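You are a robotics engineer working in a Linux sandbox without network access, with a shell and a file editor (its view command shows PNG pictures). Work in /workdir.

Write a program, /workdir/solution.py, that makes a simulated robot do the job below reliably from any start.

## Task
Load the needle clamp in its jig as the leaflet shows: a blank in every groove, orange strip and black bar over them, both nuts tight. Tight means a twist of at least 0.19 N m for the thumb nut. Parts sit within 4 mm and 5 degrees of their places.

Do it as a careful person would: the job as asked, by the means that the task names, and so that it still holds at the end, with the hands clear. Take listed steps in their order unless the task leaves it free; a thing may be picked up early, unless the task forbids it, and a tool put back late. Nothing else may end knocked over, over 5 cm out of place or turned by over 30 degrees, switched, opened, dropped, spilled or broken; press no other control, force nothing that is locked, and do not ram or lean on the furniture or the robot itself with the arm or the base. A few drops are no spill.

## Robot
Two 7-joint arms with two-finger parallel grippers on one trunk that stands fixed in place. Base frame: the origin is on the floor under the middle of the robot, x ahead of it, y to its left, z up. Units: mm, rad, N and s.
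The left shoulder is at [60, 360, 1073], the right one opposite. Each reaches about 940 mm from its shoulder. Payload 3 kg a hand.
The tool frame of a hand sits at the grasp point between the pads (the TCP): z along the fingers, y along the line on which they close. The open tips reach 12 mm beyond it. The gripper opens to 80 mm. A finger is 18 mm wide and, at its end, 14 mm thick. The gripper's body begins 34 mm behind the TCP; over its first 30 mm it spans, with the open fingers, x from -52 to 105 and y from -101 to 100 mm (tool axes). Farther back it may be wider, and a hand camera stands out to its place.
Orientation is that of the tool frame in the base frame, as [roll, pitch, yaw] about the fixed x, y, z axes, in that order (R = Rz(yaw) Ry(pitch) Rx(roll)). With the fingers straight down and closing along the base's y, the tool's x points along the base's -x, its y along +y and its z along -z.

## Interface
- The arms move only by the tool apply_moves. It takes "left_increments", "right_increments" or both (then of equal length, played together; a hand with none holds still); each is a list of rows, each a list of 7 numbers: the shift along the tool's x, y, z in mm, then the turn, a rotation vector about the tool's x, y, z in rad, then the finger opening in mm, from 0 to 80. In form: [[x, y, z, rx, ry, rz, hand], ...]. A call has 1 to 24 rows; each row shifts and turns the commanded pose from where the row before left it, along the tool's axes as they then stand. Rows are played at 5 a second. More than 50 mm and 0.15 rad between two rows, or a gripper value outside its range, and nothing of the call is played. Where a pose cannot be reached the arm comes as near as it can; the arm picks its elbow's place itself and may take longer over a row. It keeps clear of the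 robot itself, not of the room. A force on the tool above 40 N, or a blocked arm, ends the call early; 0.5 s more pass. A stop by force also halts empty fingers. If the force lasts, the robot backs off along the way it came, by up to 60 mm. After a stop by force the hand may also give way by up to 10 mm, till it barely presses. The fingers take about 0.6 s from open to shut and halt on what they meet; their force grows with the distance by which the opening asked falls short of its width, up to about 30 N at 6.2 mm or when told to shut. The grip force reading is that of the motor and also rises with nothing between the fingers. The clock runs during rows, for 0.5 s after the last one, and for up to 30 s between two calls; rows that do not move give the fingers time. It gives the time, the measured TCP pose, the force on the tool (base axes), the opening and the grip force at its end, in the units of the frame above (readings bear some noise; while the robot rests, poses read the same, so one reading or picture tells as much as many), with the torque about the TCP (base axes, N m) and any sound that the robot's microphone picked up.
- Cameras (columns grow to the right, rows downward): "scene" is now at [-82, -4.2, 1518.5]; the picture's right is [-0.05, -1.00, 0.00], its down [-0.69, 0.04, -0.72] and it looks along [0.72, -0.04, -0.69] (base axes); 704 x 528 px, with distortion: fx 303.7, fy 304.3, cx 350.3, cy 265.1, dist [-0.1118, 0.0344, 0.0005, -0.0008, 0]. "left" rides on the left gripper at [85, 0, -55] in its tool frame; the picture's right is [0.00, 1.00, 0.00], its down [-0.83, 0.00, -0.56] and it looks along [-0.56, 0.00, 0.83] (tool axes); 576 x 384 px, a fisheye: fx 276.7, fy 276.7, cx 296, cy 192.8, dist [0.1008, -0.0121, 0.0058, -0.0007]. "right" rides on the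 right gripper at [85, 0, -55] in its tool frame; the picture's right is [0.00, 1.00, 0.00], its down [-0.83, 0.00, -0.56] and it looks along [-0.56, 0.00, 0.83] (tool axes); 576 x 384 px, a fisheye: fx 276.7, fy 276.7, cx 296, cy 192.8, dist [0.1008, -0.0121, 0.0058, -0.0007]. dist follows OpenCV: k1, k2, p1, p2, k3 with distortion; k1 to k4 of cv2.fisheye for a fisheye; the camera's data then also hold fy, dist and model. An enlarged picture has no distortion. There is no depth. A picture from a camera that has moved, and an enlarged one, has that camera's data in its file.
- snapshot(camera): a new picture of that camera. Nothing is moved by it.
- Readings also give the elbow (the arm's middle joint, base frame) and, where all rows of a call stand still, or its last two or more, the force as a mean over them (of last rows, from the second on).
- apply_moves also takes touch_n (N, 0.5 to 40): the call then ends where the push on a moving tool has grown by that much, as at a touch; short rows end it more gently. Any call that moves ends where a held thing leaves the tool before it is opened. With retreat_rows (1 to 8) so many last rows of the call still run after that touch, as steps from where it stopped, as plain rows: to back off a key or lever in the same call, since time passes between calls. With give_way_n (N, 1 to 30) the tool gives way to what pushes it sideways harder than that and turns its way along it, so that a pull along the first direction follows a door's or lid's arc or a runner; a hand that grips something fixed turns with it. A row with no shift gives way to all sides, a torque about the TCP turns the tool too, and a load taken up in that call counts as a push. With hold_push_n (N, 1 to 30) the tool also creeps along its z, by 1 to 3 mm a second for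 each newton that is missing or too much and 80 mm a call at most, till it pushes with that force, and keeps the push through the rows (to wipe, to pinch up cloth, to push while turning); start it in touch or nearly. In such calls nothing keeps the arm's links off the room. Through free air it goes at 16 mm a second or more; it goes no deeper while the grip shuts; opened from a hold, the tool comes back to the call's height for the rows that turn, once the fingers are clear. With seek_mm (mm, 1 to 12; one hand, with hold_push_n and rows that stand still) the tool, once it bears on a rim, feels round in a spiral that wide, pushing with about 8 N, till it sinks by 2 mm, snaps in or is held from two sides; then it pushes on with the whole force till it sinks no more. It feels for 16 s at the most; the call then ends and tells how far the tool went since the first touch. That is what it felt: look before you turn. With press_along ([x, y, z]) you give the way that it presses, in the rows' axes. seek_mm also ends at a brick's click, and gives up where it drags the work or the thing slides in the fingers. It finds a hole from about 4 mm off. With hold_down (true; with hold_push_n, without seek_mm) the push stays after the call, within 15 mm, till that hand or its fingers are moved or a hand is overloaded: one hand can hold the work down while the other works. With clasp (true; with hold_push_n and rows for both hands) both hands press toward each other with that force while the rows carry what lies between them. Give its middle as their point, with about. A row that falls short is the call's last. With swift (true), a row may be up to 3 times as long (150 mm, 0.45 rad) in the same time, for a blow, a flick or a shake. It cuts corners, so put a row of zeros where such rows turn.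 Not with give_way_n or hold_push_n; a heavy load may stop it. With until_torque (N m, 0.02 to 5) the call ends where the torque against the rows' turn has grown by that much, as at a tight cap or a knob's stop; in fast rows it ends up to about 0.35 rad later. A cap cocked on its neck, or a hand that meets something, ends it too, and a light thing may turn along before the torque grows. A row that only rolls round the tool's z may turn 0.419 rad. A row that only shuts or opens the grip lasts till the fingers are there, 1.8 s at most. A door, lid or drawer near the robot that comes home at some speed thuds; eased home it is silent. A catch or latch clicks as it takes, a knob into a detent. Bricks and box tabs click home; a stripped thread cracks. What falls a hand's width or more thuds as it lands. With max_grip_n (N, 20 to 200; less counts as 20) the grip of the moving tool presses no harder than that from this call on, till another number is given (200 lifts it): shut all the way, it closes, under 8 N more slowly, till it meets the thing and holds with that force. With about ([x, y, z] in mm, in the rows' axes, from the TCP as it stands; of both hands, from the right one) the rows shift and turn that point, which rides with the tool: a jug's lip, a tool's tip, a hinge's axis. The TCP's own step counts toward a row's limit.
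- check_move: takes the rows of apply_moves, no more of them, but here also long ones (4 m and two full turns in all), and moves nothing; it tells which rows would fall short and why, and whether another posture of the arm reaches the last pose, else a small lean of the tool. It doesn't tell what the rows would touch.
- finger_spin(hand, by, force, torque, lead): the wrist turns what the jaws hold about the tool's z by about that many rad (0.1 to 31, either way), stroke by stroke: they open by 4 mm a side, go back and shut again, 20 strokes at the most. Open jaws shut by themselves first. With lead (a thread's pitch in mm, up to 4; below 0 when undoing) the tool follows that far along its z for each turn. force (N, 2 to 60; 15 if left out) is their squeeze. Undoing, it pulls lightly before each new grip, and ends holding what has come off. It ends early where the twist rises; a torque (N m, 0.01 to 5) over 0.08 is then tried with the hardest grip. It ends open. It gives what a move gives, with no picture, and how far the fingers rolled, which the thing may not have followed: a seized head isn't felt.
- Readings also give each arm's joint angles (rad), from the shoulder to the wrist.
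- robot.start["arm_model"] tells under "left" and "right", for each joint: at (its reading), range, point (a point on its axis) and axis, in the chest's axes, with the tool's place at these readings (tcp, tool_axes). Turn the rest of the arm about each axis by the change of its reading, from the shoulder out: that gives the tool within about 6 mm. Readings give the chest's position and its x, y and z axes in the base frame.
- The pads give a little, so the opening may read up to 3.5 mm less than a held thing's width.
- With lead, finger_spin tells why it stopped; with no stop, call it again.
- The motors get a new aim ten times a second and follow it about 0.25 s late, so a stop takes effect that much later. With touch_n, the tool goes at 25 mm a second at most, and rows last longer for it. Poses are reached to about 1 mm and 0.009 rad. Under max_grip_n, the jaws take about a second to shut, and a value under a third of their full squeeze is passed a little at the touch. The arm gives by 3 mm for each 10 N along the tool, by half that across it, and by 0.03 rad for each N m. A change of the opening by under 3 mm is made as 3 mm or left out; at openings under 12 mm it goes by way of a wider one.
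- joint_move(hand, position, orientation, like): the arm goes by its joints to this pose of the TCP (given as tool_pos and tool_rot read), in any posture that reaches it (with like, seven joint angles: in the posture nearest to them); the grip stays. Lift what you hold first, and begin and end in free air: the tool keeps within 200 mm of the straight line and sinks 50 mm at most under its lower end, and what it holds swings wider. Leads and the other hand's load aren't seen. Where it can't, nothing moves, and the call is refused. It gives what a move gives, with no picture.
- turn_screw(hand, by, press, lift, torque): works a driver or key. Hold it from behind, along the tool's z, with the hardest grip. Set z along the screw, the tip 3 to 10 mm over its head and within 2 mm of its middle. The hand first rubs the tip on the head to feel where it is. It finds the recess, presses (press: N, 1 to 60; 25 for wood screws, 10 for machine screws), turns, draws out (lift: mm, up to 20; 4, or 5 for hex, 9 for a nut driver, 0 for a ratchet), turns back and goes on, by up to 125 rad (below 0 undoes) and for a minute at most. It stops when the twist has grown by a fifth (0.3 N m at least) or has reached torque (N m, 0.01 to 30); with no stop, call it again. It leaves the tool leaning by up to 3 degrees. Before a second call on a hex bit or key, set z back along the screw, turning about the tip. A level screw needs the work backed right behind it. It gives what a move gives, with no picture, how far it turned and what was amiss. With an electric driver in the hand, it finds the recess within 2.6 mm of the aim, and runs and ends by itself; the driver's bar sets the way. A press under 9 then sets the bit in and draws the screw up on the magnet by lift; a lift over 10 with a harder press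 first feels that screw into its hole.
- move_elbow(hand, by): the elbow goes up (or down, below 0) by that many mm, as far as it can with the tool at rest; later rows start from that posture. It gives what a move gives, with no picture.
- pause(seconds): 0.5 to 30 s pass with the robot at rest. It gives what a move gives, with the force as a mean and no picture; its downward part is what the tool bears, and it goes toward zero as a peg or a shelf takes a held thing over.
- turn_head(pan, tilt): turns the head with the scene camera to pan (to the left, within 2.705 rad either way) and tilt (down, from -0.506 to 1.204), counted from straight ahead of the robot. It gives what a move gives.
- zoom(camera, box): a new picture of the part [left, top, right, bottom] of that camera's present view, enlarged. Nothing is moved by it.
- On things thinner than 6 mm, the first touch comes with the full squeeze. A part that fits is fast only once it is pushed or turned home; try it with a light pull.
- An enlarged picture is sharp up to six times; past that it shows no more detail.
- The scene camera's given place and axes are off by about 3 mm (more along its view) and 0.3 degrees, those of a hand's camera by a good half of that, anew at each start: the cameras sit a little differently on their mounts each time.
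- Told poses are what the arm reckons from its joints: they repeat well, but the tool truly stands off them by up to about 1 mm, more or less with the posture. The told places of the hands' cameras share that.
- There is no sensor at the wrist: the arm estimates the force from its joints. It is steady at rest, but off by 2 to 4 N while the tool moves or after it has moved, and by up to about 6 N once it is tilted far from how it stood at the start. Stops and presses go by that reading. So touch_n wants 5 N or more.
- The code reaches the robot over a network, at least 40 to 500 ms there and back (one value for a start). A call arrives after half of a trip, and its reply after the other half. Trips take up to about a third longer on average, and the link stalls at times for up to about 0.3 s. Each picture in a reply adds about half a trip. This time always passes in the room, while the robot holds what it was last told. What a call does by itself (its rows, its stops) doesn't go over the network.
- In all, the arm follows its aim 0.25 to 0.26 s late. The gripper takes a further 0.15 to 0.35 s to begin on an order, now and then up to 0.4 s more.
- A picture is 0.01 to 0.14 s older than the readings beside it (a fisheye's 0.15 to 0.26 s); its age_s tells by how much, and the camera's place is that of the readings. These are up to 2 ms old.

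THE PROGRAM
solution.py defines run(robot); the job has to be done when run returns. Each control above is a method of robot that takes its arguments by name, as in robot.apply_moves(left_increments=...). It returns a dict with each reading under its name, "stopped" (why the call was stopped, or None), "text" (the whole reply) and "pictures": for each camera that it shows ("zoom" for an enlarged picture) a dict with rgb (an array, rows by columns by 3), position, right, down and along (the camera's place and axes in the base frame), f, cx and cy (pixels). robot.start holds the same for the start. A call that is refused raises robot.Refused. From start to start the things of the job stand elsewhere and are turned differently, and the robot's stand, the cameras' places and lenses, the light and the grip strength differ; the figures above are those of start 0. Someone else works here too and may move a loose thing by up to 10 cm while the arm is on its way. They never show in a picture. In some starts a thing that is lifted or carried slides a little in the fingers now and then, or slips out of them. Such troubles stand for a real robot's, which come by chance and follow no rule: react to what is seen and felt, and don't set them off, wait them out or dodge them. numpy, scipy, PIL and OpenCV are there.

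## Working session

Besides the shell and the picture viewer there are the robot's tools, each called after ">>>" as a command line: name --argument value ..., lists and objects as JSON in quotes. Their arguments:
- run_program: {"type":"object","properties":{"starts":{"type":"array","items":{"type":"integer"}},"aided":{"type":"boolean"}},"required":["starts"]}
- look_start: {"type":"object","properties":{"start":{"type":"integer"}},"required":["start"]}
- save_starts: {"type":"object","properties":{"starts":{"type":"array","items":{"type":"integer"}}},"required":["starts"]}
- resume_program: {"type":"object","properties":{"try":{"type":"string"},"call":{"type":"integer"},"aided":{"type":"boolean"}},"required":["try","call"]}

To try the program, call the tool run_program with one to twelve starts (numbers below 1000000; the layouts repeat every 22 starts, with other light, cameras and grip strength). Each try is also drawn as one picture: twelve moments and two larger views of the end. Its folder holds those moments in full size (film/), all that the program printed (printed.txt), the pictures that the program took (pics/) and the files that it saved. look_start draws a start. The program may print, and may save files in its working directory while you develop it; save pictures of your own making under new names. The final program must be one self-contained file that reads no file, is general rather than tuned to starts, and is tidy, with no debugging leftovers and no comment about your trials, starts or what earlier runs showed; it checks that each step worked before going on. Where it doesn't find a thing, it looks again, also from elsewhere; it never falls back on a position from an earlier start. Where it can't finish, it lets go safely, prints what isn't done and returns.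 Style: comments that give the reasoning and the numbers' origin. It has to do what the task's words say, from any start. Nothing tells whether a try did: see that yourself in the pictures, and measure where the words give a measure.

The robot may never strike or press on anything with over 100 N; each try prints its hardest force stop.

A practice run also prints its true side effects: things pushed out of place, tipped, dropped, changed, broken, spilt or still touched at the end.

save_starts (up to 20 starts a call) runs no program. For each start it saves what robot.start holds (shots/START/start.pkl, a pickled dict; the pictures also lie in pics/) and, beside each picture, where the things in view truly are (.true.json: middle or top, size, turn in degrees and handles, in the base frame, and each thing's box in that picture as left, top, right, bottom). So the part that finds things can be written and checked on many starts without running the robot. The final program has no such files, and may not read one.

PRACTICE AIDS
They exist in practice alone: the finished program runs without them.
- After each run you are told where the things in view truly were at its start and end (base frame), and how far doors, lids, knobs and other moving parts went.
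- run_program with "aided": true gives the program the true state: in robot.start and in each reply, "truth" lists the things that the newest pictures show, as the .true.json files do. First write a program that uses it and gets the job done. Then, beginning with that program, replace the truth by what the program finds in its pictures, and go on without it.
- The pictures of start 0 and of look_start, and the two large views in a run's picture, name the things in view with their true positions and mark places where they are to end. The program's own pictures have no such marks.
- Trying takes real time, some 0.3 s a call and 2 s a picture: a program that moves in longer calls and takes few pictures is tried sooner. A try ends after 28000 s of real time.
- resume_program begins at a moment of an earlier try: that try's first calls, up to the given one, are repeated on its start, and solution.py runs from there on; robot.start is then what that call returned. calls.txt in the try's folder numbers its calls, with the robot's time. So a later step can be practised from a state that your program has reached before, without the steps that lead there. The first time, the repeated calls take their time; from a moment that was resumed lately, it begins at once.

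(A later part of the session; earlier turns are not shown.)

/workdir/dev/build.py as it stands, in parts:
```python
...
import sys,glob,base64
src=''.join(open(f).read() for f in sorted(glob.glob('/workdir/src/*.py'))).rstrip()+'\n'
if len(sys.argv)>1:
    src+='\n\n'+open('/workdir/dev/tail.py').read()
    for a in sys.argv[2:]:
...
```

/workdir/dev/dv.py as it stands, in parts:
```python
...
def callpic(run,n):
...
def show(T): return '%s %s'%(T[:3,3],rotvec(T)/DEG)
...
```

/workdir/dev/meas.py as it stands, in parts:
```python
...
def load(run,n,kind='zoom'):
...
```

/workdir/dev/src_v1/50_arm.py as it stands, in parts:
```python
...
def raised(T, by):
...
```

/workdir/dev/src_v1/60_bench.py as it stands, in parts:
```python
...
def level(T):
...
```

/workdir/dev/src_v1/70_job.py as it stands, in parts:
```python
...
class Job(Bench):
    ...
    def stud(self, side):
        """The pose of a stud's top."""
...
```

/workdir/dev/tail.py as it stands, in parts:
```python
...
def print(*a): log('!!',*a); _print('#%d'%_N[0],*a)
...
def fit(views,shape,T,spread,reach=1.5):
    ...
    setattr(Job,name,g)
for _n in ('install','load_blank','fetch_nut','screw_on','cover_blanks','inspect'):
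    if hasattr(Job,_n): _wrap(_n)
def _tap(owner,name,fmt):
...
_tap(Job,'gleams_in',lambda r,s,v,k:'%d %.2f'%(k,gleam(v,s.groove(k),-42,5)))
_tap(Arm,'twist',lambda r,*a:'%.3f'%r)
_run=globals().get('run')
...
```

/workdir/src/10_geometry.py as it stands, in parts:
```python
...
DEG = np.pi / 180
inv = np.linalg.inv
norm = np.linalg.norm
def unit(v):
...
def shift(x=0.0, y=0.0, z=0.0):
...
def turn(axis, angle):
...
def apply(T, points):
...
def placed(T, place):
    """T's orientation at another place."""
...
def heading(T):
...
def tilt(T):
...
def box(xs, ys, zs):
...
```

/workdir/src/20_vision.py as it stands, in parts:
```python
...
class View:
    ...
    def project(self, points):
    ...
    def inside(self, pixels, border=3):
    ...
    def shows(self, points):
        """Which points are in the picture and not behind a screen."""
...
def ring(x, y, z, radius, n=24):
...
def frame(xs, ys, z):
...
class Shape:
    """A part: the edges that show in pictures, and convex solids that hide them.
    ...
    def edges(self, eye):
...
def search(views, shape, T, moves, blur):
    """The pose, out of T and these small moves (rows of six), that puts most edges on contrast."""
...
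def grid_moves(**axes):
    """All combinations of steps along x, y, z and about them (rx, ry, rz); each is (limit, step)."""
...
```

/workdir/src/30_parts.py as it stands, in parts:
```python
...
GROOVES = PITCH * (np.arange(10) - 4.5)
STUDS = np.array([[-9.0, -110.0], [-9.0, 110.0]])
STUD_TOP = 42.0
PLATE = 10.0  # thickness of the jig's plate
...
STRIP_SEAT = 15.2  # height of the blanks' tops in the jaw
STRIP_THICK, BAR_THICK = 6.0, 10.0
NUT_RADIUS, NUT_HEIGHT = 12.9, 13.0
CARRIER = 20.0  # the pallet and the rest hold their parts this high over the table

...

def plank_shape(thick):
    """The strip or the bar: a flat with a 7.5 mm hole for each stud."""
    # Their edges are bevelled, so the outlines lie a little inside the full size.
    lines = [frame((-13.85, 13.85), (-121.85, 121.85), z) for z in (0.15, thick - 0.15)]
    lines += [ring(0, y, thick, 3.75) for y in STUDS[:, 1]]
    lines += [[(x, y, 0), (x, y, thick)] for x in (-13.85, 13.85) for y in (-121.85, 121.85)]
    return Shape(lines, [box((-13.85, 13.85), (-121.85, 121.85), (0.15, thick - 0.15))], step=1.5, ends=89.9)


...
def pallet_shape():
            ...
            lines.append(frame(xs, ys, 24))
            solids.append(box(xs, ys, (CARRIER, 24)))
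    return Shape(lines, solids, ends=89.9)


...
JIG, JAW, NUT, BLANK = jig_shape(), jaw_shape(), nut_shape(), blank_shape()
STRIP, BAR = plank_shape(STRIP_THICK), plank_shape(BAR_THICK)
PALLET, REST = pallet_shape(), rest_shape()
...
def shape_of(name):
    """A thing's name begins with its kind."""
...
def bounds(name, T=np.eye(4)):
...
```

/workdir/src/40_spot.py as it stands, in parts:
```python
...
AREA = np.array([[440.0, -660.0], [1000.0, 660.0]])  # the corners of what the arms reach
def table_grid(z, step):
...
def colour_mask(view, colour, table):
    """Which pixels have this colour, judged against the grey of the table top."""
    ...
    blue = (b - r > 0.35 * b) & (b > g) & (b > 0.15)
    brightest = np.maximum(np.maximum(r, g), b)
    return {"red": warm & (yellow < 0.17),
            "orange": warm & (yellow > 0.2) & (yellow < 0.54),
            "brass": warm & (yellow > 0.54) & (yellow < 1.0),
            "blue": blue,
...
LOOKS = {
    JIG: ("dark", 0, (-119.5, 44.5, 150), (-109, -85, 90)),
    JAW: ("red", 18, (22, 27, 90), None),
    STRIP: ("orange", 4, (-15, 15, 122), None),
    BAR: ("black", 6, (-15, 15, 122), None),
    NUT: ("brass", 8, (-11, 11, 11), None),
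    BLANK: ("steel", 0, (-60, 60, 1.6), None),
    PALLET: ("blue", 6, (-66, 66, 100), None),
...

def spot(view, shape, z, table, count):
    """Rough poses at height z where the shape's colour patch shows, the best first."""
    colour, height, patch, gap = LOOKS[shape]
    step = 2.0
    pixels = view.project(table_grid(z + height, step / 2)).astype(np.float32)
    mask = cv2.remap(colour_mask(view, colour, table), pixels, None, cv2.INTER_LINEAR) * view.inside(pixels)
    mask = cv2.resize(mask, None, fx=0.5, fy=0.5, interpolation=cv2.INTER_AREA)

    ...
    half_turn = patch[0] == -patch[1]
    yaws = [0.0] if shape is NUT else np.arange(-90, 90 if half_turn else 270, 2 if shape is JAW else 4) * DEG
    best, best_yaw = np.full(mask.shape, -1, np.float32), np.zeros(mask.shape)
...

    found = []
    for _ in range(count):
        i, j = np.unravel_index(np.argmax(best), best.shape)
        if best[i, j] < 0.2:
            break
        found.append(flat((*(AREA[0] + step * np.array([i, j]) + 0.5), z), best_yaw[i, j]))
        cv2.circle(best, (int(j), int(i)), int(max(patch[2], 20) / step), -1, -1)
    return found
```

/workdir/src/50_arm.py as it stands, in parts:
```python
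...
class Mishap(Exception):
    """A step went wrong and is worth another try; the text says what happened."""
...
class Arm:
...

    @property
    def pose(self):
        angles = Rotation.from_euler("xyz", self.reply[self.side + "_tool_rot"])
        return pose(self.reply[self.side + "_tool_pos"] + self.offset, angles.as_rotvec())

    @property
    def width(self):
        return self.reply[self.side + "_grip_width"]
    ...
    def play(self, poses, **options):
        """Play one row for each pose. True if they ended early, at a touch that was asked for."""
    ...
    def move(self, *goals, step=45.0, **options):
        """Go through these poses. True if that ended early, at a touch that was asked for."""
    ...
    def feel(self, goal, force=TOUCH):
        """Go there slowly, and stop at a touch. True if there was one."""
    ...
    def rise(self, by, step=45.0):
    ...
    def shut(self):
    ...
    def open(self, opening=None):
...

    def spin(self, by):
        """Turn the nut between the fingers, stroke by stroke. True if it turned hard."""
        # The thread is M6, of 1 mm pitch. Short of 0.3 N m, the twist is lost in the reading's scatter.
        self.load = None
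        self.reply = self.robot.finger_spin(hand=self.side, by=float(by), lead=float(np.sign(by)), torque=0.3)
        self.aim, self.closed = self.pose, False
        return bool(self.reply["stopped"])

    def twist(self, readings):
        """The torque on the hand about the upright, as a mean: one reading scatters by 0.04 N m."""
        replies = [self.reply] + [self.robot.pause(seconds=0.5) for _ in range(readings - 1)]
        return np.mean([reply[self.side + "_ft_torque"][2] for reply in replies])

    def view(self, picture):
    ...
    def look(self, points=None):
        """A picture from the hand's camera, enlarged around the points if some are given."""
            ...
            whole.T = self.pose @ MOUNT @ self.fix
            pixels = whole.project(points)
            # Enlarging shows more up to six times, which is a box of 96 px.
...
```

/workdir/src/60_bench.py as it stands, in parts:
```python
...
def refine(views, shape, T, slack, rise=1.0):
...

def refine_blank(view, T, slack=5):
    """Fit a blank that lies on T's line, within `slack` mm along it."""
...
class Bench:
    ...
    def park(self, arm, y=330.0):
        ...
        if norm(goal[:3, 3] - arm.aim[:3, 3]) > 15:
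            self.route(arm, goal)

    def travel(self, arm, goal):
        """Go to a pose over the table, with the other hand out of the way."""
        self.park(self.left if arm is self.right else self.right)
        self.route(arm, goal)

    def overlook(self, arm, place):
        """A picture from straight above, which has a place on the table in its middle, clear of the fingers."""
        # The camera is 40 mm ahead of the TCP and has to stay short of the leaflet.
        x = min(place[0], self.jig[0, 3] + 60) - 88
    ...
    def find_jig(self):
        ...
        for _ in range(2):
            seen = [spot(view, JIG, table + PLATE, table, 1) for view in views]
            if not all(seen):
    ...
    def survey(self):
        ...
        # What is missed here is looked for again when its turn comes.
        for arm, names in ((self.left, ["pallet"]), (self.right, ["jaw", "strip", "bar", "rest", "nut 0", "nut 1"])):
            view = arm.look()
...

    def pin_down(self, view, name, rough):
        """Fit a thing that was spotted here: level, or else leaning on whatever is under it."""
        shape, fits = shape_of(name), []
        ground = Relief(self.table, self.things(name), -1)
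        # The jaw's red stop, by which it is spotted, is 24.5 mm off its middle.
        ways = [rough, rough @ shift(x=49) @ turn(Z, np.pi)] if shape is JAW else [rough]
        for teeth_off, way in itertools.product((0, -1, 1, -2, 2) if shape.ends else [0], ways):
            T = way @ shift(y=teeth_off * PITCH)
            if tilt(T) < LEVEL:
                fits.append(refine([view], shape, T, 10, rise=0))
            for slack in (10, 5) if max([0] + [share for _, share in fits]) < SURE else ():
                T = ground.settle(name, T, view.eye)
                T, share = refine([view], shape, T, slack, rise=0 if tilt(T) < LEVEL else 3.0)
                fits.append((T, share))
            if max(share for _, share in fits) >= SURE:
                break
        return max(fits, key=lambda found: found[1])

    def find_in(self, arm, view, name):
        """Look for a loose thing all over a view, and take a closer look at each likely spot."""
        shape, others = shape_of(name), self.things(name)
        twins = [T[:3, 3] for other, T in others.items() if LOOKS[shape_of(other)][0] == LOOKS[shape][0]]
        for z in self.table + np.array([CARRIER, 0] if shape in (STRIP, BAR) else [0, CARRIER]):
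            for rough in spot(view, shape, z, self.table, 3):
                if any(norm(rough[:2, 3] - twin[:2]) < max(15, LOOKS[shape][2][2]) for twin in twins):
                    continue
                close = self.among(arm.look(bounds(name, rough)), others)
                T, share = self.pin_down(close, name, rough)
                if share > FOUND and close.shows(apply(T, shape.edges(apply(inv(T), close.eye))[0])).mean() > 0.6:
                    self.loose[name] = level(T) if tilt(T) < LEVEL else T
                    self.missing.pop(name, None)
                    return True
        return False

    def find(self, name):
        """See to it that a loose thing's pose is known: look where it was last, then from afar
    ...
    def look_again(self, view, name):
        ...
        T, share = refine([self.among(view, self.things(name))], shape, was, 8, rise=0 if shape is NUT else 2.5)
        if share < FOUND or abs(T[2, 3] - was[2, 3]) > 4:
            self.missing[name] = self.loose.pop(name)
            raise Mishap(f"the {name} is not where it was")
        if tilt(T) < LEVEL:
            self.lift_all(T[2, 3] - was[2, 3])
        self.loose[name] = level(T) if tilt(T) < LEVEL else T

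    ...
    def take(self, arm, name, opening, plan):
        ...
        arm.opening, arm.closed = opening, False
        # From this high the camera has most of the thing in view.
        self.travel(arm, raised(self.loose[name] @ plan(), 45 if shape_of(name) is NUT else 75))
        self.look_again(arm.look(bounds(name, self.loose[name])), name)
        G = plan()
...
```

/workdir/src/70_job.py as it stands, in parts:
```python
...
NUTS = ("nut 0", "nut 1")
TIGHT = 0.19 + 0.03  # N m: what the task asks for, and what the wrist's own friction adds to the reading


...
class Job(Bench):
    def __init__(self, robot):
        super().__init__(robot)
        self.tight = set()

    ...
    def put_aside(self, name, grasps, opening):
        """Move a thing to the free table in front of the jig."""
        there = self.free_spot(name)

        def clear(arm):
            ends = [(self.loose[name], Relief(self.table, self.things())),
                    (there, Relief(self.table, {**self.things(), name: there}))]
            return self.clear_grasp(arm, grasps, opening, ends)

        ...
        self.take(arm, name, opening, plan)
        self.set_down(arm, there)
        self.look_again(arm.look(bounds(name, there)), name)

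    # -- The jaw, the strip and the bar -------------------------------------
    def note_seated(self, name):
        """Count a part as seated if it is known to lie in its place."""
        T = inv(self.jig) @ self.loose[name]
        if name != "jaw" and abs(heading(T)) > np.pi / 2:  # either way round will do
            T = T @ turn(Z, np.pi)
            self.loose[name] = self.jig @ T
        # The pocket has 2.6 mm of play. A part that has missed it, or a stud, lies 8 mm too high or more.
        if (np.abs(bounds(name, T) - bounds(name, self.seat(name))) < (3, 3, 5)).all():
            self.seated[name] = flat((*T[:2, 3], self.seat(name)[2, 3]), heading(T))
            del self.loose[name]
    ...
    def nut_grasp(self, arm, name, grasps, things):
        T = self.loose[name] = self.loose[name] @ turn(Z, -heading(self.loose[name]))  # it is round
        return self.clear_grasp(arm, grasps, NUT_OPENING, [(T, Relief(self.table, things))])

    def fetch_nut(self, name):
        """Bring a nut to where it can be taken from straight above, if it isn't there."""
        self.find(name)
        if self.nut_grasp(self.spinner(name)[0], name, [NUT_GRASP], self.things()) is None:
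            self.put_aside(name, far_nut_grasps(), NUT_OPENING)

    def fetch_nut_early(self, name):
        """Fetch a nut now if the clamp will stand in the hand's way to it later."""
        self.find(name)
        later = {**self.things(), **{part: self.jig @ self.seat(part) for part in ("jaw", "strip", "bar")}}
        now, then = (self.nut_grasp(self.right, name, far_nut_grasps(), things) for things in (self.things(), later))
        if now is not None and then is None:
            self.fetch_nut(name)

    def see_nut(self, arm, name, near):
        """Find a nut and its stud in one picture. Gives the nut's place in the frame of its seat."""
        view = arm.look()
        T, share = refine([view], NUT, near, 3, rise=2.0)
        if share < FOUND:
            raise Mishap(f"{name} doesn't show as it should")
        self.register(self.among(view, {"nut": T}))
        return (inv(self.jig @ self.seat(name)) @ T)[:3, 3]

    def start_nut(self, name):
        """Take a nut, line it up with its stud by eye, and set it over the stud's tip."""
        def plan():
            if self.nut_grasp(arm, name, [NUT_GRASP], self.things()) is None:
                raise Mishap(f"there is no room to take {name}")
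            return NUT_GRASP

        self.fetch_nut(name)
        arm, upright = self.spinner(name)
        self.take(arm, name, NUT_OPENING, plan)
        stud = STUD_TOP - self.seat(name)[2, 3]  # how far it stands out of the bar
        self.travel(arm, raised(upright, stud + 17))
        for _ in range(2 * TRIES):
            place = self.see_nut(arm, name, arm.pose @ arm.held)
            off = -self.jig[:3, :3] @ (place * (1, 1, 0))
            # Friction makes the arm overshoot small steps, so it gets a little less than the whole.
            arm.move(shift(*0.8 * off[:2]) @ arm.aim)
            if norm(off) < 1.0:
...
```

```bash
cd /workdir; cp -r src dev/src_v2; python - <<'E'
import re
def sub(f,a,b,n=1):
    s=open(f).read(); assert s.count(a)>=1,(f,a); assert n!=1 or s.count(a)==1,(f,a,s.count(a)); open(f,'w').write(s.replace(a,b))
P='src/30_parts.py'
sub(P,'''            solids.append(box(xs, ys, (CARRIER, 24)))
    return Shape(lines, solids, ends=89.9)''','''            solids.append(box(xs, ys, (CARRIER, 24)))
    return Shape(lines, solids)''')
sub(P,'''def plank_shape(thick):
    """The strip or the bar: a flat with a 7.5 mm hole for each stud."""
    # Their edges are bevelled, so the outlines lie a little inside the full size.
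    lines = [frame((-13.85, 13.85), (-121.85, 121.85), z) for z in (0.15, thick - 0.15)]
    lines += [ring(0, y, thick, 3.75) for y in STUDS[:, 1]]
    lines += [[(x, y, 0), (x, y, thick)] for x in (-13.85, 13.85) for y in (-121.85, 121.85)]
''','''def plank_shape(thick, half):
    """The strip or the bar: a 244 x 28 mm flat with a 7.5 mm hole for each stud.

    `half` is half of its width as it shows: a bright thing looks a little wider.
    """
    lines = [frame((-half, half), (-121.85, 121.85), z) for z in (0.15, thick - 0.15)]
    lines += [ring(0, y, thick, 3.75) for y in STUDS[:, 1]]
    lines += [[(x, y, 0), (x, y, thick)] for x in (-half, half) for y in (-121.85, 121.85)]
''')
sub(P,'plank_shape(STRIP_THICK), plank_shape(BAR_THICK)','plank_shape(STRIP_THICK, 14.15), plank_shape(BAR_THICK, 13.95)')
sub(P,'''NUT_RADIUS, NUT_HEIGHT = 12.9, 13.0
''','''STUD_OUT = STUD_TOP - STRIP_SEAT - STRIP_THICK - BAR_THICK  # how far a stud stands out of the bar
NUT_RADIUS, NUT_HEIGHT = 12.9, 13.0
NUT_BORE = 5.0  # a nut sinks this far over its stud before the thread meets it
''')

S='src/40_spot.py'
sub(S,'''    brightest = np.maximum(np.maximum(r, g), b)
    return {''','''    brightest = np.maximum(np.maximum(r, g), b)
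    around = cv2.medianBlur(view.smooth[..., 1].astype(np.uint8), 13) / white[1]
    return {"thin": np.abs(g - around) > 0.03 + 0.12 * around,  # bare steel has no colour of its own
            ''')
sub(S,'BLANK: ("steel", 0, (-60, 60, 1.6), None)','BLANK: ("thin", 0, (-60, 60, 1.6), None)')
sub(S,'''def spot(view, shape, z, table, count):
    """Rough poses at height z where the shape's colour patch shows, the best first."""
    colour, height, patch, gap = LOOKS[shape]
    step = 2.0
    pixels = view.project(table_grid(z + height, step / 2)).astype(np.float32)
    mask = cv2.remap(colour_mask(view, colour, table), pixels, None, cv2.INTER_LINEAR) * view.inside(pixels)
''','''def paint_out(mask, view, colour, things):
    """Clear the mask where these things account for it: any edge is thin, too."""
    for name, T in things.items():
        shape = shape_of(name)
        if colour == "thin":
            for pixel in np.rint(view.project(apply(T, shape.edges(apply(inv(T), view.eye))[0]))):
                cv2.circle(mask, (int(pixel[0]), int(pixel[1])), 4, 0, -1)
        elif colour == LOOKS[shape][0]:
            cv2.fillConvexPoly(mask, cv2.convexHull(np.rint(view.project(bounds(name, T))).astype(np.int32)), 0)
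    return mask


def spot(view, shape, z, table, count, known):
    """Rough poses at height z where the shape's colour patch shows, apart from the known things; the best first."""
    colour, height, patch, gap = LOOKS[shape]
    step = 2.0
    mask = paint_out(colour_mask(view, colour, table), view, colour, known)
    pixels = view.project(table_grid(z + height, step / 2)).astype(np.float32)
    mask = cv2.remap(mask, pixels, None, cv2.INTER_LINEAR) * view.inside(pixels)
''')
sub(S,'2 if shape is JAW else 4','2 if shape in (JAW, BLANK) else 4')
sub(S,'''        cv2.circle(best, (int(j), int(i)), int(max(patch[2], 20) / step), -1, -1)
''','''        around = apply(found[-1], box((patch[0] - 12, patch[1] + 12), (-patch[2] - 12, patch[2] + 12), [0]))
        cv2.fillConvexPoly(best, cv2.convexHull(((around[:, :2] - AREA[0])[:, ::-1] / step).astype(np.int32)), -1)
''')

A='src/50_arm.py'
sub(A,'''    def twist(self, readings):
        """The torque on the hand about the upright, as a mean: one reading scatters by 0.04 N m."""
        replies = [self.reply] + [self.robot.pause(seconds=0.5) for _ in range(readings - 1)]
        return np.mean([reply[self.side + "_ft_torque"][2] for reply in replies])
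''','''    def twists(self, steps):
        """Roll the hand clockwise, 2 degrees at a time. Gives the torque against it after each step."""
        torques = []
        for _ in range(steps):
            self.play([self.aim @ turn(Z, 2 * DEG)])
            torques.append(self.reply[self.side + "_ft_torque"][2])
        return np.array(torques)

    def unwind(self):
        """Set the upper arm's roll back, with the hand where it is. It needs free air all round."""
        like = [0.0 if i % 2 == 0 else angle for i, angle in enumerate(self.reply[self.side + "_joint angles"])]
        self.reply = self.robot.joint_move(hand=self.side, position=self.reply[self.side + "_tool_pos"],
                                           orientation=self.reply[self.side + "_tool_rot"], like=like)
        self.aim = self.pose
''')
sub(A,'''    @property
    def holds(self):''','''    @property
    def wound(self):
        """How far the upper arm is rolled. Trips close by the shoulder wind it up, toward its stop."""
        return abs(self.reply[self.side + "_joint angles"][2])

    @property
    def holds(self):''')
sub(A,'''        # The thread is M6, of 1 mm pitch. Short of 0.3 N m, the twist is lost in the reading's scatter.
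        self.load = None
        self.reply = self.robot.finger_spin(hand=self.side, by=float(by), lead=float(np.sign(by)), torque=0.3)
''','''        # The thread is M6, of 1 mm pitch. Short of 0.3 N m, the twist is lost in the reading's scatter.
        self.load = None
        self.reply = self.robot.finger_spin(hand=self.side, by=float(2 * np.pi * turns), lead=float(np.sign(turns)),
                                            torque=0.3)
''')
sub(A,'def spin(self, by):','def spin(self, turns):')

B='src/60_bench.py'
sub(B,'''def refine_blank(''','''def refine_long(view, shape, T):
    """Fit a long part that may lie anyhow: its length and its taper in the picture tell its height and its slope."""
    for far in (36, 9):
        sight = unit(apply(inv(T), view.eye))
        for moves in (grid_moves(x=(far / 4, far / 32), z=(far / 2, far / 6), rx=(0.15, 0.05), rz=(far / 500, far / 4000)),
                      grid_moves(x=(1, 0.5), y=(far, far / 30), z=(far, far / 24))):
            moves[:, :3] += np.outer(moves[:, 2], sight - Z)  # nearer or further, not up or down
            T = search([view], shape, T, moves, far / 40)
    return fit([view], shape, T, [3, 3, 4, 0.06, 0.06, 0.02])


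def refine_blank(''')
sub(B,'''            self.route(arm, goal)

    def travel(self, arm, goal):
        """Go to a pose over the table, with the other hand out of the way."""
        self.park(self.left if arm is self.right else self.right)
''','''            self.route(arm, goal)
        if arm.wound > 0.3:
            arm.unwind()

    def travel(self, arm, goal):
        """Go to a pose over the table, with the other hand out of the way."""
        self.park(self.left if arm is self.right else self.right)
        if arm.wound > 1.0 and not arm.load:
            self.park(arm)
''')
sub(B,'spot(view, JIG, table + PLATE, table, 1)','spot(view, JIG, table + PLATE, table, 1, {})')
sub(B,'["jaw", "strip", "bar", "rest", "nut 0", "nut 1"]','["jaw", "rest", "strip", "bar", "nut 0", "nut 1"]')
s=open(B).read()
a=s.index('    def pin_down('); b=s.index('    def find(self')
s=s[:a]+'''    def pin_down(self, view, name, rough):
        """Fit a thing that was spotted here. Most likely it rests on what is known to be under it."""
        shape, fits = shape_of(name), []
        ground = Relief(self.table, self.things(name), -1)
        # The jaw's red stop, by which it is spotted, is 24.5 mm off its middle.
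        for way in [rough, rough @ shift(x=49) @ turn(Z, np.pi)] if shape is JAW else [rough]:
            T = way
            for slack in (10, 4):
                T = ground.settle(name, T, view.eye)
                T, share = refine([view], shape, T, slack, rise=0 if tilt(T) < LEVEL else 3.0)
                fits.append((T, share))
            if shape.ends and share < SURE:
                fits += [refine_long(view, shape, start) for start in (way, T)]
        return max(fits, key=lambda found: found[1])

    def find_in(self, arm, view, name):
        """Look for a loose thing all over a view, and take a closer look at each likely spot."""
        shape, others, fits = shape_of(name), self.things(name), [(None, FOUND)]
        # It lies on the table, on a carrier, or on the clamp.
        heights = [CARRIER, 0, 40] if shape in (STRIP, BAR) else [0, CARRIER, 40]
        for rough in (T for z in heights for T in spot(view, shape, self.table + z, self.table, 3, others)):
            close = self.among(arm.look(bounds(name, rough) + box(*[(-8, 8)] * 2, [0])[:, None]), others)
            T, share = self.pin_down(close, name, rough)
            if close.shows(apply(T, shape.edges(apply(inv(T), close.eye))[0])).mean() > 0.6:
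                fits.append((T, share))
                if share > SURE - 0.1:
                    break
        T, _ = max(fits, key=lambda found: found[1])
        if T is not None:
            self.loose[name] = level(T) if tilt(T) < LEVEL else T
            self.missing.pop(name, None)
        return T is not None

'''+s[b:]
open(B,'w').write(s)
sub(A,'pixels = whole.project(points)','pixels = whole.project(np.reshape(points, (-1, 3)))')
sub(B,'''        if share < FOUND or abs(T[2, 3] - was[2, 3]) > 4:
            self.missing[name] = self.loose.pop(name)
            raise Mishap(f"the {name} is not where it was")
        if tilt(T) < LEVEL:
            self.lift_all(T[2, 3] - was[2, 3])
''','''        risen = T[2, 3] - was[2, 3]
        if share < (FOUND if abs(risen) < 4 else SURE):
            self.missing[name] = self.loose.pop(name)
            raise Mishap(f"the {name} is not where it was")
        if max(tilt(was), tilt(T)) < LEVEL and abs(risen) < 4:
            self.lift_all(risen)
''')
sub(B,'''        # From this high the camera has most of the thing in view.
        self.travel(arm, raised(self.loose[name] @ plan(), 45 if shape_of(name) is NUT else 75))
''','''        T = self.loose[name]
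        above = raised(T @ plan(), 45)
        if shape_of(name).ends:  # from this high over its middle, the camera has both ends in view
            above = next(filter(arm.reaches, (placed(above, T[:3, 3] + 110 * Z), raised(above, 45))), above)
        self.travel(arm, above)
''')

J='src/70_job.py'
sub(J,'''        there = self.free_spot(name)

        def clear(arm):
            ends = [(self.loose[name], Relief(self.table, self.things())),
                    (there, Relief(self.table, {**self.things(), name: there}))]
''','''        spot_in_front = inv(level(self.jig)) @ self.free_spot(name)

        def there():
            return level(self.jig) @ spot_in_front

        def clear(arm):
            ends = [(self.loose[name], Relief(self.table, self.things())),
                    (there(), Relief(self.table, {**self.things(), name: there()}))]
''')
sub(J,'''        self.set_down(arm, there)
        self.look_again(arm.look(bounds(name, there)), name)
''','''        self.set_down(arm, there())
        if shape_of(name) is NUT:
            self.look_again(arm.look(bounds(name, there())), name)
''')
sub(J,'''        if Relief(self.table, {"jig": self.jig}).gap(apply(level(self.loose["strip"]), underside("strip"))) \\
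                < self.loose["strip"][2, 3] - self.table - 1:
            self.put_aside("strip", flat_grasps("strip"), flat_opening("strip"))  # it lies on the jig
        for _ in self.empty_grooves():
''','''        # Dropped on the jig, it may hide the blanks, or be in their way if some are still to go in.
        x, y, _ = apply(inv(self.jig) @ self.loose["strip"], underside("strip")).T
        if ((x > -115) & (x < (30 if self.empty_grooves() else -30)) & (np.abs(y) < 100)).any():
            self.put_aside("strip", flat_grasps("strip"), flat_opening("strip"))
            self.inspect_grooves(self.left)
        for _ in self.empty_grooves():
''')
sub(J,'''TIGHT = 0.19 + 0.03  # N m: what the task asks for, and what the wrist's own friction adds to the reading
''','''TIGHT = 0.19  # N m, as the task asks
DOWN_AT = 1.2  # mm: a nut on the bar shows within 0.6 of it
''')
sub(J,'self.tight = set()','self.twist = dict.fromkeys(NUTS, 0.0)  # the most that each nut has taken')
sub(J,'''        T = inv(self.jig) @ self.loose[name]
        if name != "jaw" and abs(heading(T)) > np.pi / 2:  # either way round will do
            T = T @ turn(Z, np.pi)
            self.loose[name] = self.jig @ T
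        # The pocket has 2.6 mm of play. A part that has missed it, or a stud, lies 8 mm too high or more.
        if (np.abs(bounds(name, T) - bounds(name, self.seat(name))) < (3, 3, 5)).all():
''','''        T = inv(self.jig) @ self.loose[name]
        if name != "jaw" and abs(heading(T)) > np.pi / 2:  # either way round will do
            T = T @ turn(Z, np.pi)
            self.loose[name] = self.jig @ T
        # The pocket has 2.6 mm of play. A part that has missed it, or a stud, lies 8 mm too high or more.
        if (np.abs(bounds(name, T) - bounds(name, self.seat(name))) < (3, 3, 5)).all():
''')
s=open(J).read()
a=s.index('    def fetch_nut(self')
s=s[:a]+'''    def fetch_nut(self, name):
        """Bring a nut to where it can be taken from straight above, unless it is there or on its stud."""
        if name in self.seated:
            return
        self.find(name)
        if "bar" in self.seated and norm((inv(self.jig @ self.seat(name)) @ self.loose[name])[:2, 3]) < 4:
            self.seated[name] = raised(self.seat(name), STUD_OUT - NUT_BORE)
            del self.loose[name]
        elif self.nut_grasp(self.spinner(name)[0], name, [NUT_GRASP], self.things()) is None:
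            self.put_aside(name, far_nut_grasps(), NUT_OPENING)

    def fetch_nut_early(self, name):
        """Fetch a nut now if the clamp will stand in the hand's way to it later."""
        self.find(name)
        later = {**self.things(), **{part: self.jig @ self.seat(part) for part in ("jaw", "strip", "bar")}}
        now, then = (self.nut_grasp(self.right, name, far_nut_grasps(), things) for things in (self.things(), later))
        if now is not None and then is None:
            self.fetch_nut(name)

    def see_nut(self, arm, name, near, rise):
        """Find a nut and its stud in one picture. Gives the nut's place in the frame of its seat."""
        view = arm.look()
        T, share = refine([view], NUT, near, 3, rise)
        if share < FOUND:
            raise Mishap(f"{name} doesn't show as it should")
        self.register(self.among(view, {"nut": T}))
        return (inv(self.jig @ self.seat(name)) @ T)[:3, 3]

    def start_nut(self, name):
        """Take a nut, line it up with its stud by eye, set it over the stud's tip and give it two turns."""
        def plan():
            if self.nut_grasp(arm, name, [NUT_GRASP], self.things()) is None:
                raise Mishap(f"there is no room to take {name}")
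            return NUT_GRASP

        arm, upright = self.spinner(name)
        self.take(arm, name, NUT_OPENING, plan)
        self.travel(arm, raised(upright, STUD_OUT + 17))
        for _ in range(2 * TRIES):
            place = self.see_nut(arm, name, arm.pose @ arm.held, 2.0)
            off = -self.jig[:3, :3] @ (place * (1, 1, 0))
            # Friction makes the arm overshoot small steps, so it gets a little less than the whole.
            arm.move(shift(*0.8 * off[:2]) @ arm.aim)
            if norm(off) < 1.0:
                start = arm.pose[2, 3]
                arm.feel(raised(arm.aim, STUD_OUT - NUT_BORE - 4 - place[2]))
                if place[2] + arm.pose[2, 3] - start < STUD_OUT - NUT_BORE + 2:
                    self.seated[name] = raised(self.seat(name), STUD_OUT - NUT_BORE - 2)
                    arm.spin(2)
                    return
                arm.rise(start - arm.pose[2, 3])
        raise Mishap(f"{name} won't go over its stud")

    def nut_height(self, name):
        """Look how high over the bar a nut stands on its stud."""
        arm, upright = self.spinner(name)
        arm.opening, arm.closed = NUT_OPENING, False
        self.travel(arm, raised(upright, 25))
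        self.missing[name] = self.jig @ self.seated.pop(name)
        height = max(self.see_nut(arm, name, self.missing[name], 4.0)[2], 0)
        self.seated[name] = raised(self.seat(name), height)
        del self.missing[name]
        return height

    def straddle(self, name):
        """Lower the open fingers round a nut on its stud. Gives the arm."""
        arm, upright = self.spinner(name)
        goal = raised(upright, self.seated[name][2, 3] - self.seat(name)[2, 3])
        if arm.feel(goal) and arm.pose[2, 3] > goal[2, 3] + 3:
            raise Mishap(f"the fingers met something on their way to {name}")
        return arm

    def run_down(self, name):
        """Screw a nut down onto the bar: a mm for each turn, and half a turn more."""
        self.fetch_nut(name)
        if name not in self.seated:
            self.start_nut(name)
        height = self.nut_height(name)
        for _ in range(TRIES):
            # The hand wanders off the nut by about a mm in 2.5 turns, and is then centred anew.
            turns = min(height + 0.5, 2.5)
            hard = self.straddle(name).spin(turns)
            before, height = height, self.nut_height(name)
            if height < DOWN_AT and (hard or turns > before):
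                return
            if height > DOWN_AT and before - height < turns / 3:
                self.straddle(name).spin(-1)  # a turn back lets a thread that has run askew drop in
                break
        raise Mishap(f"{name} doesn't go down its thread")

    def wring(self, arm):
        """Turn the nut on with the hardest grip, till the pads slip. Gives the twist that it took."""
        # The wrist's own friction adds about 0.1 N m to the reading, so it first rolls the same way, empty.
        arm.move(arm.aim @ turn(Z, -45 * DEG))
        idle = arm.twists(15).mean()
        arm.shut()
        # A nut that is down is tight 20 degrees later, and the pads' hold on its knurl peaks every 30.
        twists = arm.twists(30) - idle
        arm.open()
        # Each step's reading is off by some 0.06 N m, and a peak is five steps wide.
        return np.convolve(twists, np.ones(5) / 5, "valid").max()

    def tighten(self, name):
        for _ in range(TRIES):
            if name not in self.seated or self.nut_height(name) > DOWN_AT:
                self.run_down(name)
            arm = self.straddle(name)
            self.twist[name] = max(self.twist[name], self.wring(arm))
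            if self.twist[name] > TIGHT + 0.02:  # that much is for the scatter that is left
                return
            arm.spin(1)

    # -- The whole ----------------------------------------------------------

    def work(self):
        self.persist(self.survey)
        for name in NUTS:
            self.persist(self.fetch_nut_early, name)
        self.persist(self.install, "jaw")
        self.persist(self.cover_blanks)
        self.persist(self.install, "bar")
        # Both nuts are run down before either gets its last twist, so that the bar presses evenly.
        for step, names in ((self.fetch_nut, NUTS), (self.run_down, NUTS), (self.tighten, NUTS[::-1])):
            for name in names:
                self.persist(step, name)
        self.persist(self.inspect_grooves, self.right)  # this fits the jaw, the strip and the bar, too

    def stand_back(self):
        for arm in (self.left, self.right):
            self.park(arm)

    def undone(self):
        parts = ["jaw", *map(in_groove, range(len(GROOVES))), "strip", "bar", *NUTS]
        return [f"{name} is not in place" for name in parts if name not in self.seated] \\
            + [f"{name} is not tight" for name in NUTS if self.twist[name] < TIGHT]


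def run(robot):
    job = Job(robot)
    for stage in (job.work, functools.partial(job.persist, job.stand_back)):
        try:
            stage()
        except Stuck as stuck:
            print(f"Stopped: {stuck}.")
    if job.undone():
        print(f"Not done: {'; '.join(job.undone())}.")
    else:
        print("The clamp is loaded. The nuts took {:.2f} and {:.2f} N m.".format(*job.twist.values()))
'''
open(J,'w').write(s)
sub('dev/tail.py',"_tap(Arm,'twist',lambda r,*a:'%.3f'%r)","_tap(Arm,'twists',lambda r,*a:r)\n_tap(Job,'wring',lambda r,*a:r)")
sub('dev/tail.py',"'screw_on','cover_blanks','inspect'","'run_down','tighten','cover_blanks'")
E
python dev/build.py; cat dev/ev1.py | head -50; ls shots
```

```text
1700 lines
exec(open('/workdir/dev/dv.py').read())
import collections
R=collections.defaultdict(list)
for d in sorted(glob.glob('/workdir/runs/017*')):
    run=os.path.basename(d); F=pickle.load(open(d+'/fits.pkl','rb')); np_=0
    for vs,nm,T,q in F:
        if nm not in('JAW','STRIP','BAR','PALLET','JIG') or q<0.5: continue
        if nm=='PALLET':
            np_+=1
            if np_%4!=1: continue
        views=[]
        for n,fix in vs:
            v=View(callpic(run,n),fix); views.append(v)
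        sh=globals()[nm]
        T1,_=fit(views,sh,T,[1,1,1,.004,.004,.004],0.6); a=LAST
        al=[]
        for k in(-18,18):
            fit(views,sh,T@shift(y=k),[2,2,2,.004,.004,.01],1.5); al.append(LAST[:2])
        al=max(al,key=lambda x:x[1])
        print(run[4:],vs[0][0],nm,'q%.2f'%q,'now %.2f ends %.2f n%d'%a,'alias %.2f %.2f'%al)
0
1
10
11
2
3
4
5
6
7
8
9
```

```bash
cd /workdir; cat > dev/off.py <<'E'
exec(open('/workdir/dev/dv.py').read())
import time
def offjob(pkl):
    st=pickle.load(open(pkl,'rb')); job=Job.__new__(Job); st.pop('_n')
    for side in('left','right'):
        a=Arm.__new__(Arm); a.__dict__.update(st.pop('_'+side)); a.reply={side+'_grip_width':80.0}; setattr(job,side,a)
    job.__dict__.update(st); return job
E
cat > dev/t1.py <<'E'
exec(open('/workdir/dev/off.py').read())
job=offjob('runs/020_start9/state_204_cover_blanks.pkl'); arm=job.right
for n in (207,214,221,228):
    v=arm.view(callpic('020_start9',n)); z=arm.view(callpic('020_start9',n+1)); others=job.things('strip')
    for h in (20,0,40):
        t=time.time()
        for rough in spot(v,STRIP,job.table+h,job.table,3,others):
            T,q=job.pin_down(job.among(z,others),'strip',rough); print(n,h,show(rough),'->',show(T),'%.2f'%q,'%.1fs'%(time.time()-t))
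E
python dev/t1.py
```

```text
207 20 [816.5  -71.5  762.24] [ 0.  0. -2.] -> [808.3  -48.76 791.21] [ 0.26  0.53 -0.11] 0.82 2.7s
207 20 [818.5   64.5  762.24] [ 0.  0. -2.] -> [806.74  10.14 800.69] [-12.95  -3.38  -2.56] 0.20 4.1s
207 20 [ 814.5  -209.5   762.24] [ 0.  0. -2.] -> [ 803.71 -200.96  788.96] [ 7.81 -2.51 -1.69] 0.28 5.5s
207 0 [822.5  -87.5  742.24] [ 0.  0. -2.] -> [803.68 -65.4  813.89] [-0.26 -3.07 -0.18] 0.54 2.6s
207 0 [822.5   48.5  742.24] [0. 0. 2.] -> [808.8   35.36 790.4 ] [ 1.87 -2.65  0.46] 0.16 4.2s
207 0 [ 820.5  -225.5   742.24] [ 0.  0. -2.] -> [ 807.32 -276.26  749.62] [-17.01  -1.68  -2.49] 0.41 5.6s
207 40 [810.5  -51.5  782.24] [ 0.  0. -2.] -> [808.3  -48.29 791.2 ] [-0.04  0.59 -0.2 ] 0.82 2.8s
207 40 [808.5   84.5  782.24] [0. 0. 2.] -> [810.9   87.82 782.16] [-20.35  -6.61  -3.24] 0.23 4.4s
207 40 [ 808.5  -189.5   782.24] [ 0.  0. -2.] -> [ 803.04 -197.65  792.41] [ 8.07 -1.91 -1.49] 0.34 6.0s
214 20 [816.5  -71.5  762.24] [ 0.  0. -2.] -> [808.32 -48.53 791.04] [ 0.04  1.87 -0.19] 0.84 2.7s
214 20 [818.5   64.5  762.24] [ 0.  0. -2.] -> [808.5   50.98 791.2 ] [ 5.39 -3.34  1.72] 0.18 4.2s
214 20 [ 814.5  -209.5   762.24] [ 0.  0. -2.] -> [ 797.49 -162.3   814.91] [13.39 -8.08  1.36] 0.36 5.8s
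214 0 [822.5  -87.5  742.24] [ 0.  0. -2.] -> [804.26 -60.72 812.73] [-2.52 -1.74 -0.69] 0.60 2.5s
214 0 [824.5   48.5  742.24] [ 0.  0. -2.] -> [809.2    7.8  788.71] [-0.87  0.54 -0.38] 0.20 3.9s
214 0 [ 820.5  -225.5   742.24] [ 0.  0. -2.] -> [ 808.76 -286.02  740.27] [-17.32  -1.69  -2.53] 0.44 5.0s
214 40 [810.5  -51.5  782.24] [ 0.  0. -2.] -> [808.32 -48.13 791.01] [-0.21  1.97 -0.26] 0.85 2.7s
214 40 [814.5   84.5  782.24] [ 0.  0. -2.] -> [809.47 108.3  788.3 ] [-0.25  1.27 -0.16] 0.28 4.2s
214 40 [ 808.5  -189.5   782.24] [ 0.  0. -2.] -> [ 797.54 -158.92  814.41] [12.35 -7.85  1.3 ] 0.25 5.6s
221 20 [818.5  -25.5  762.24] [ 0.  0. -2.] -> [808.36 -43.9  791.69] [-2.8   0.36 -0.83] 0.67 2.6s
221 20 [ 816.5  -163.5   762.24] [ 0.  0. -2.] -> [ 807.25 -107.93  797.86] [10.44 -9.8   1.  ] 0.39 3.9s
221 20 [820.5  110.5  762.24] [ 0.  0. -2.] -> [812.13 131.38 779.45] [-6.41 -8.21 -1.35] 0.21 5.3s
221 0 [824.5   -9.5  742.24] [ 0.  0. -2.] -> [806.92 -49.13 798.95] [ 4.15 -0.17  0.56] 0.60 2.3s
221 0 [ 822.5  -147.5   742.24] [ 0.  0. -2.] -> [ 813.65 -143.51  728.18] [-2.52 -2.36 -1.93] 0.45 3.6s
221 0 [826.5  126.5  742.24] [ 0.  0. -2.] -> [811.6  104.96 777.32] [-18.36  -0.02  -3.72] 0.23 5.1s
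221 40 [812.5  -51.5  782.24] [ 0.  0. -2.] -> [808.2  -47.9  791.37] [-0.33  1.92 -0.3 ] 0.84 2.8s
221 40 [814.5   84.5  782.24] [ 0.  0. -2.] -> [822.96  85.84 775.  ] [-6.71 56.1   7.04] 0.20 4.2s
221 40 [ 808.5  -189.5   782.24] [ 0.  0. -2.] -> [ 797.   -140.11  818.58] [11.99 -7.57  1.33] 0.35 5.2s
228 20 [816.5  -71.5  762.24] [ 0.  0. -2.] -> [808.48 -48.52 791.35] [ 0.11  1.52 -0.17] 0.87 2.2s
228 20 [816.5   64.5  762.24] [0. 0. 2.] -> [808.41  51.8  793.58] [3.29 0.39 0.63] 0.20 3.1s
228 20 [ 814.5  -209.5   762.24] [ 0.  0. -2.] -> [ 805.05 -196.7   785.8 ] [10.92 -1.73 -0.98] 0.31 4.1s
228 0 [824.5  -87.5  742.24] [ 0.  0. -2.] -> [803.94 -64.28 813.96] [-0.72 -2.11 -0.33] 0.51 1.6s
228 0 [822.5   48.5  742.24] [0. 0. 2.] -> [808.59  38.19 791.6 ] [ 4.44 -4.73  1.44] 0.16 2.5s
228 0 [ 820.5  -225.5   742.24] [ 0.  0. -2.] -> [ 806.55 -265.65  755.03] [-18.06  -0.74  -2.73] 0.42 3.3s
228 40 [810.5  -51.5  782.24] [ 0.  0. -2.] -> [808.49 -48.28 791.32] [-0.03  1.17 -0.19] 0.83 1.9s
228 40 [814.5   84.5  782.24] [ 0.  0. -2.] -> [824.42  85.71 773.24] [-5.96 56.74  7.35] 0.19 2.8s
228 40 [ 808.5  -189.5   782.24] [ 0.  0. -2.] -> [ 804.84 -196.96  786.83] [10.34 -1.87 -1.12] 0.31 4.0s
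```

```bash
cd /workdir; cat > dev/ed.py <<'E'
def sub(f,a,b,n=1):
    s=open(f).read(); assert s.count(a)>=1,(f,a); assert n!=1 or s.count(a)==1,(f,a,s.count(a)); open(f,'w').write(s.replace(a,b))
def between(f,a,b,new):
    s=open(f).read(); i=s.index(a); j=s.index(b,i) if b else len(s); open(f,'w').write(s[:i]+new+s[j:])
G,V,P,S,A,B,J=['/workdir/src/'+x for x in '10_geometry.py 20_vision.py 30_parts.py 40_spot.py 50_arm.py 60_bench.py 70_job.py'.split()]
E
python - <<'E'
exec(open('dev/ed.py').read())
sub(S,'''    found = []
    for _ in range(count):
        i, j = np.unravel_index(np.argmax(best), best.shape)
        if best[i, j] < 0.2:
''','''    # A patch that lies half on the thing gets nearly half of its score.
    found, least = [], max(0.2, best.max() / 2)
    for _ in range(count):
        i, j = np.unravel_index(np.argmax(best), best.shape)
        if best[i, j] < least:
''')
sub(B,'''                if share > SURE - 0.1:
''','''                if share > SURE:
''')
E
python dev/t1.py | head -8; python dev/build.py dev
```

```text
207 20 [816.5  -71.5  762.24] [ 0.  0. -2.] -> [808.3  -48.76 791.21] [ 0.26  0.53 -0.11] 0.82 2.8s
207 20 [818.5   64.5  762.24] [ 0.  0. -2.] -> [806.74  10.14 800.69] [-12.95  -3.38  -2.56] 0.20 4.2s
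207 0 [822.5  -87.5  742.24] [ 0.  0. -2.] -> [803.68 -65.4  813.89] [-0.26 -3.07 -0.18] 0.54 2.3s
207 0 [822.5   48.5  742.24] [0. 0. 2.] -> [808.8   35.36 790.4 ] [ 1.87 -2.65  0.46] 0.16 3.5s
207 40 [810.5  -51.5  782.24] [ 0.  0. -2.] -> [808.3  -48.29 791.2 ] [-0.04  0.59 -0.2 ] 0.82 2.5s
214 20 [816.5  -71.5  762.24] [ 0.  0. -2.] -> [808.32 -48.53 791.04] [ 0.04  1.87 -0.19] 0.84 2.4s
214 20 [818.5   64.5  762.24] [ 0.  0. -2.] -> [808.5   50.98 791.2 ] [ 5.39 -3.34  1.72] 0.18 3.6s
214 0 [822.5  -87.5  742.24] [ 0.  0. -2.] -> [804.26 -60.72 812.73] [-2.52 -1.74 -0.69] 0.60 2.2s
1791 lines
```

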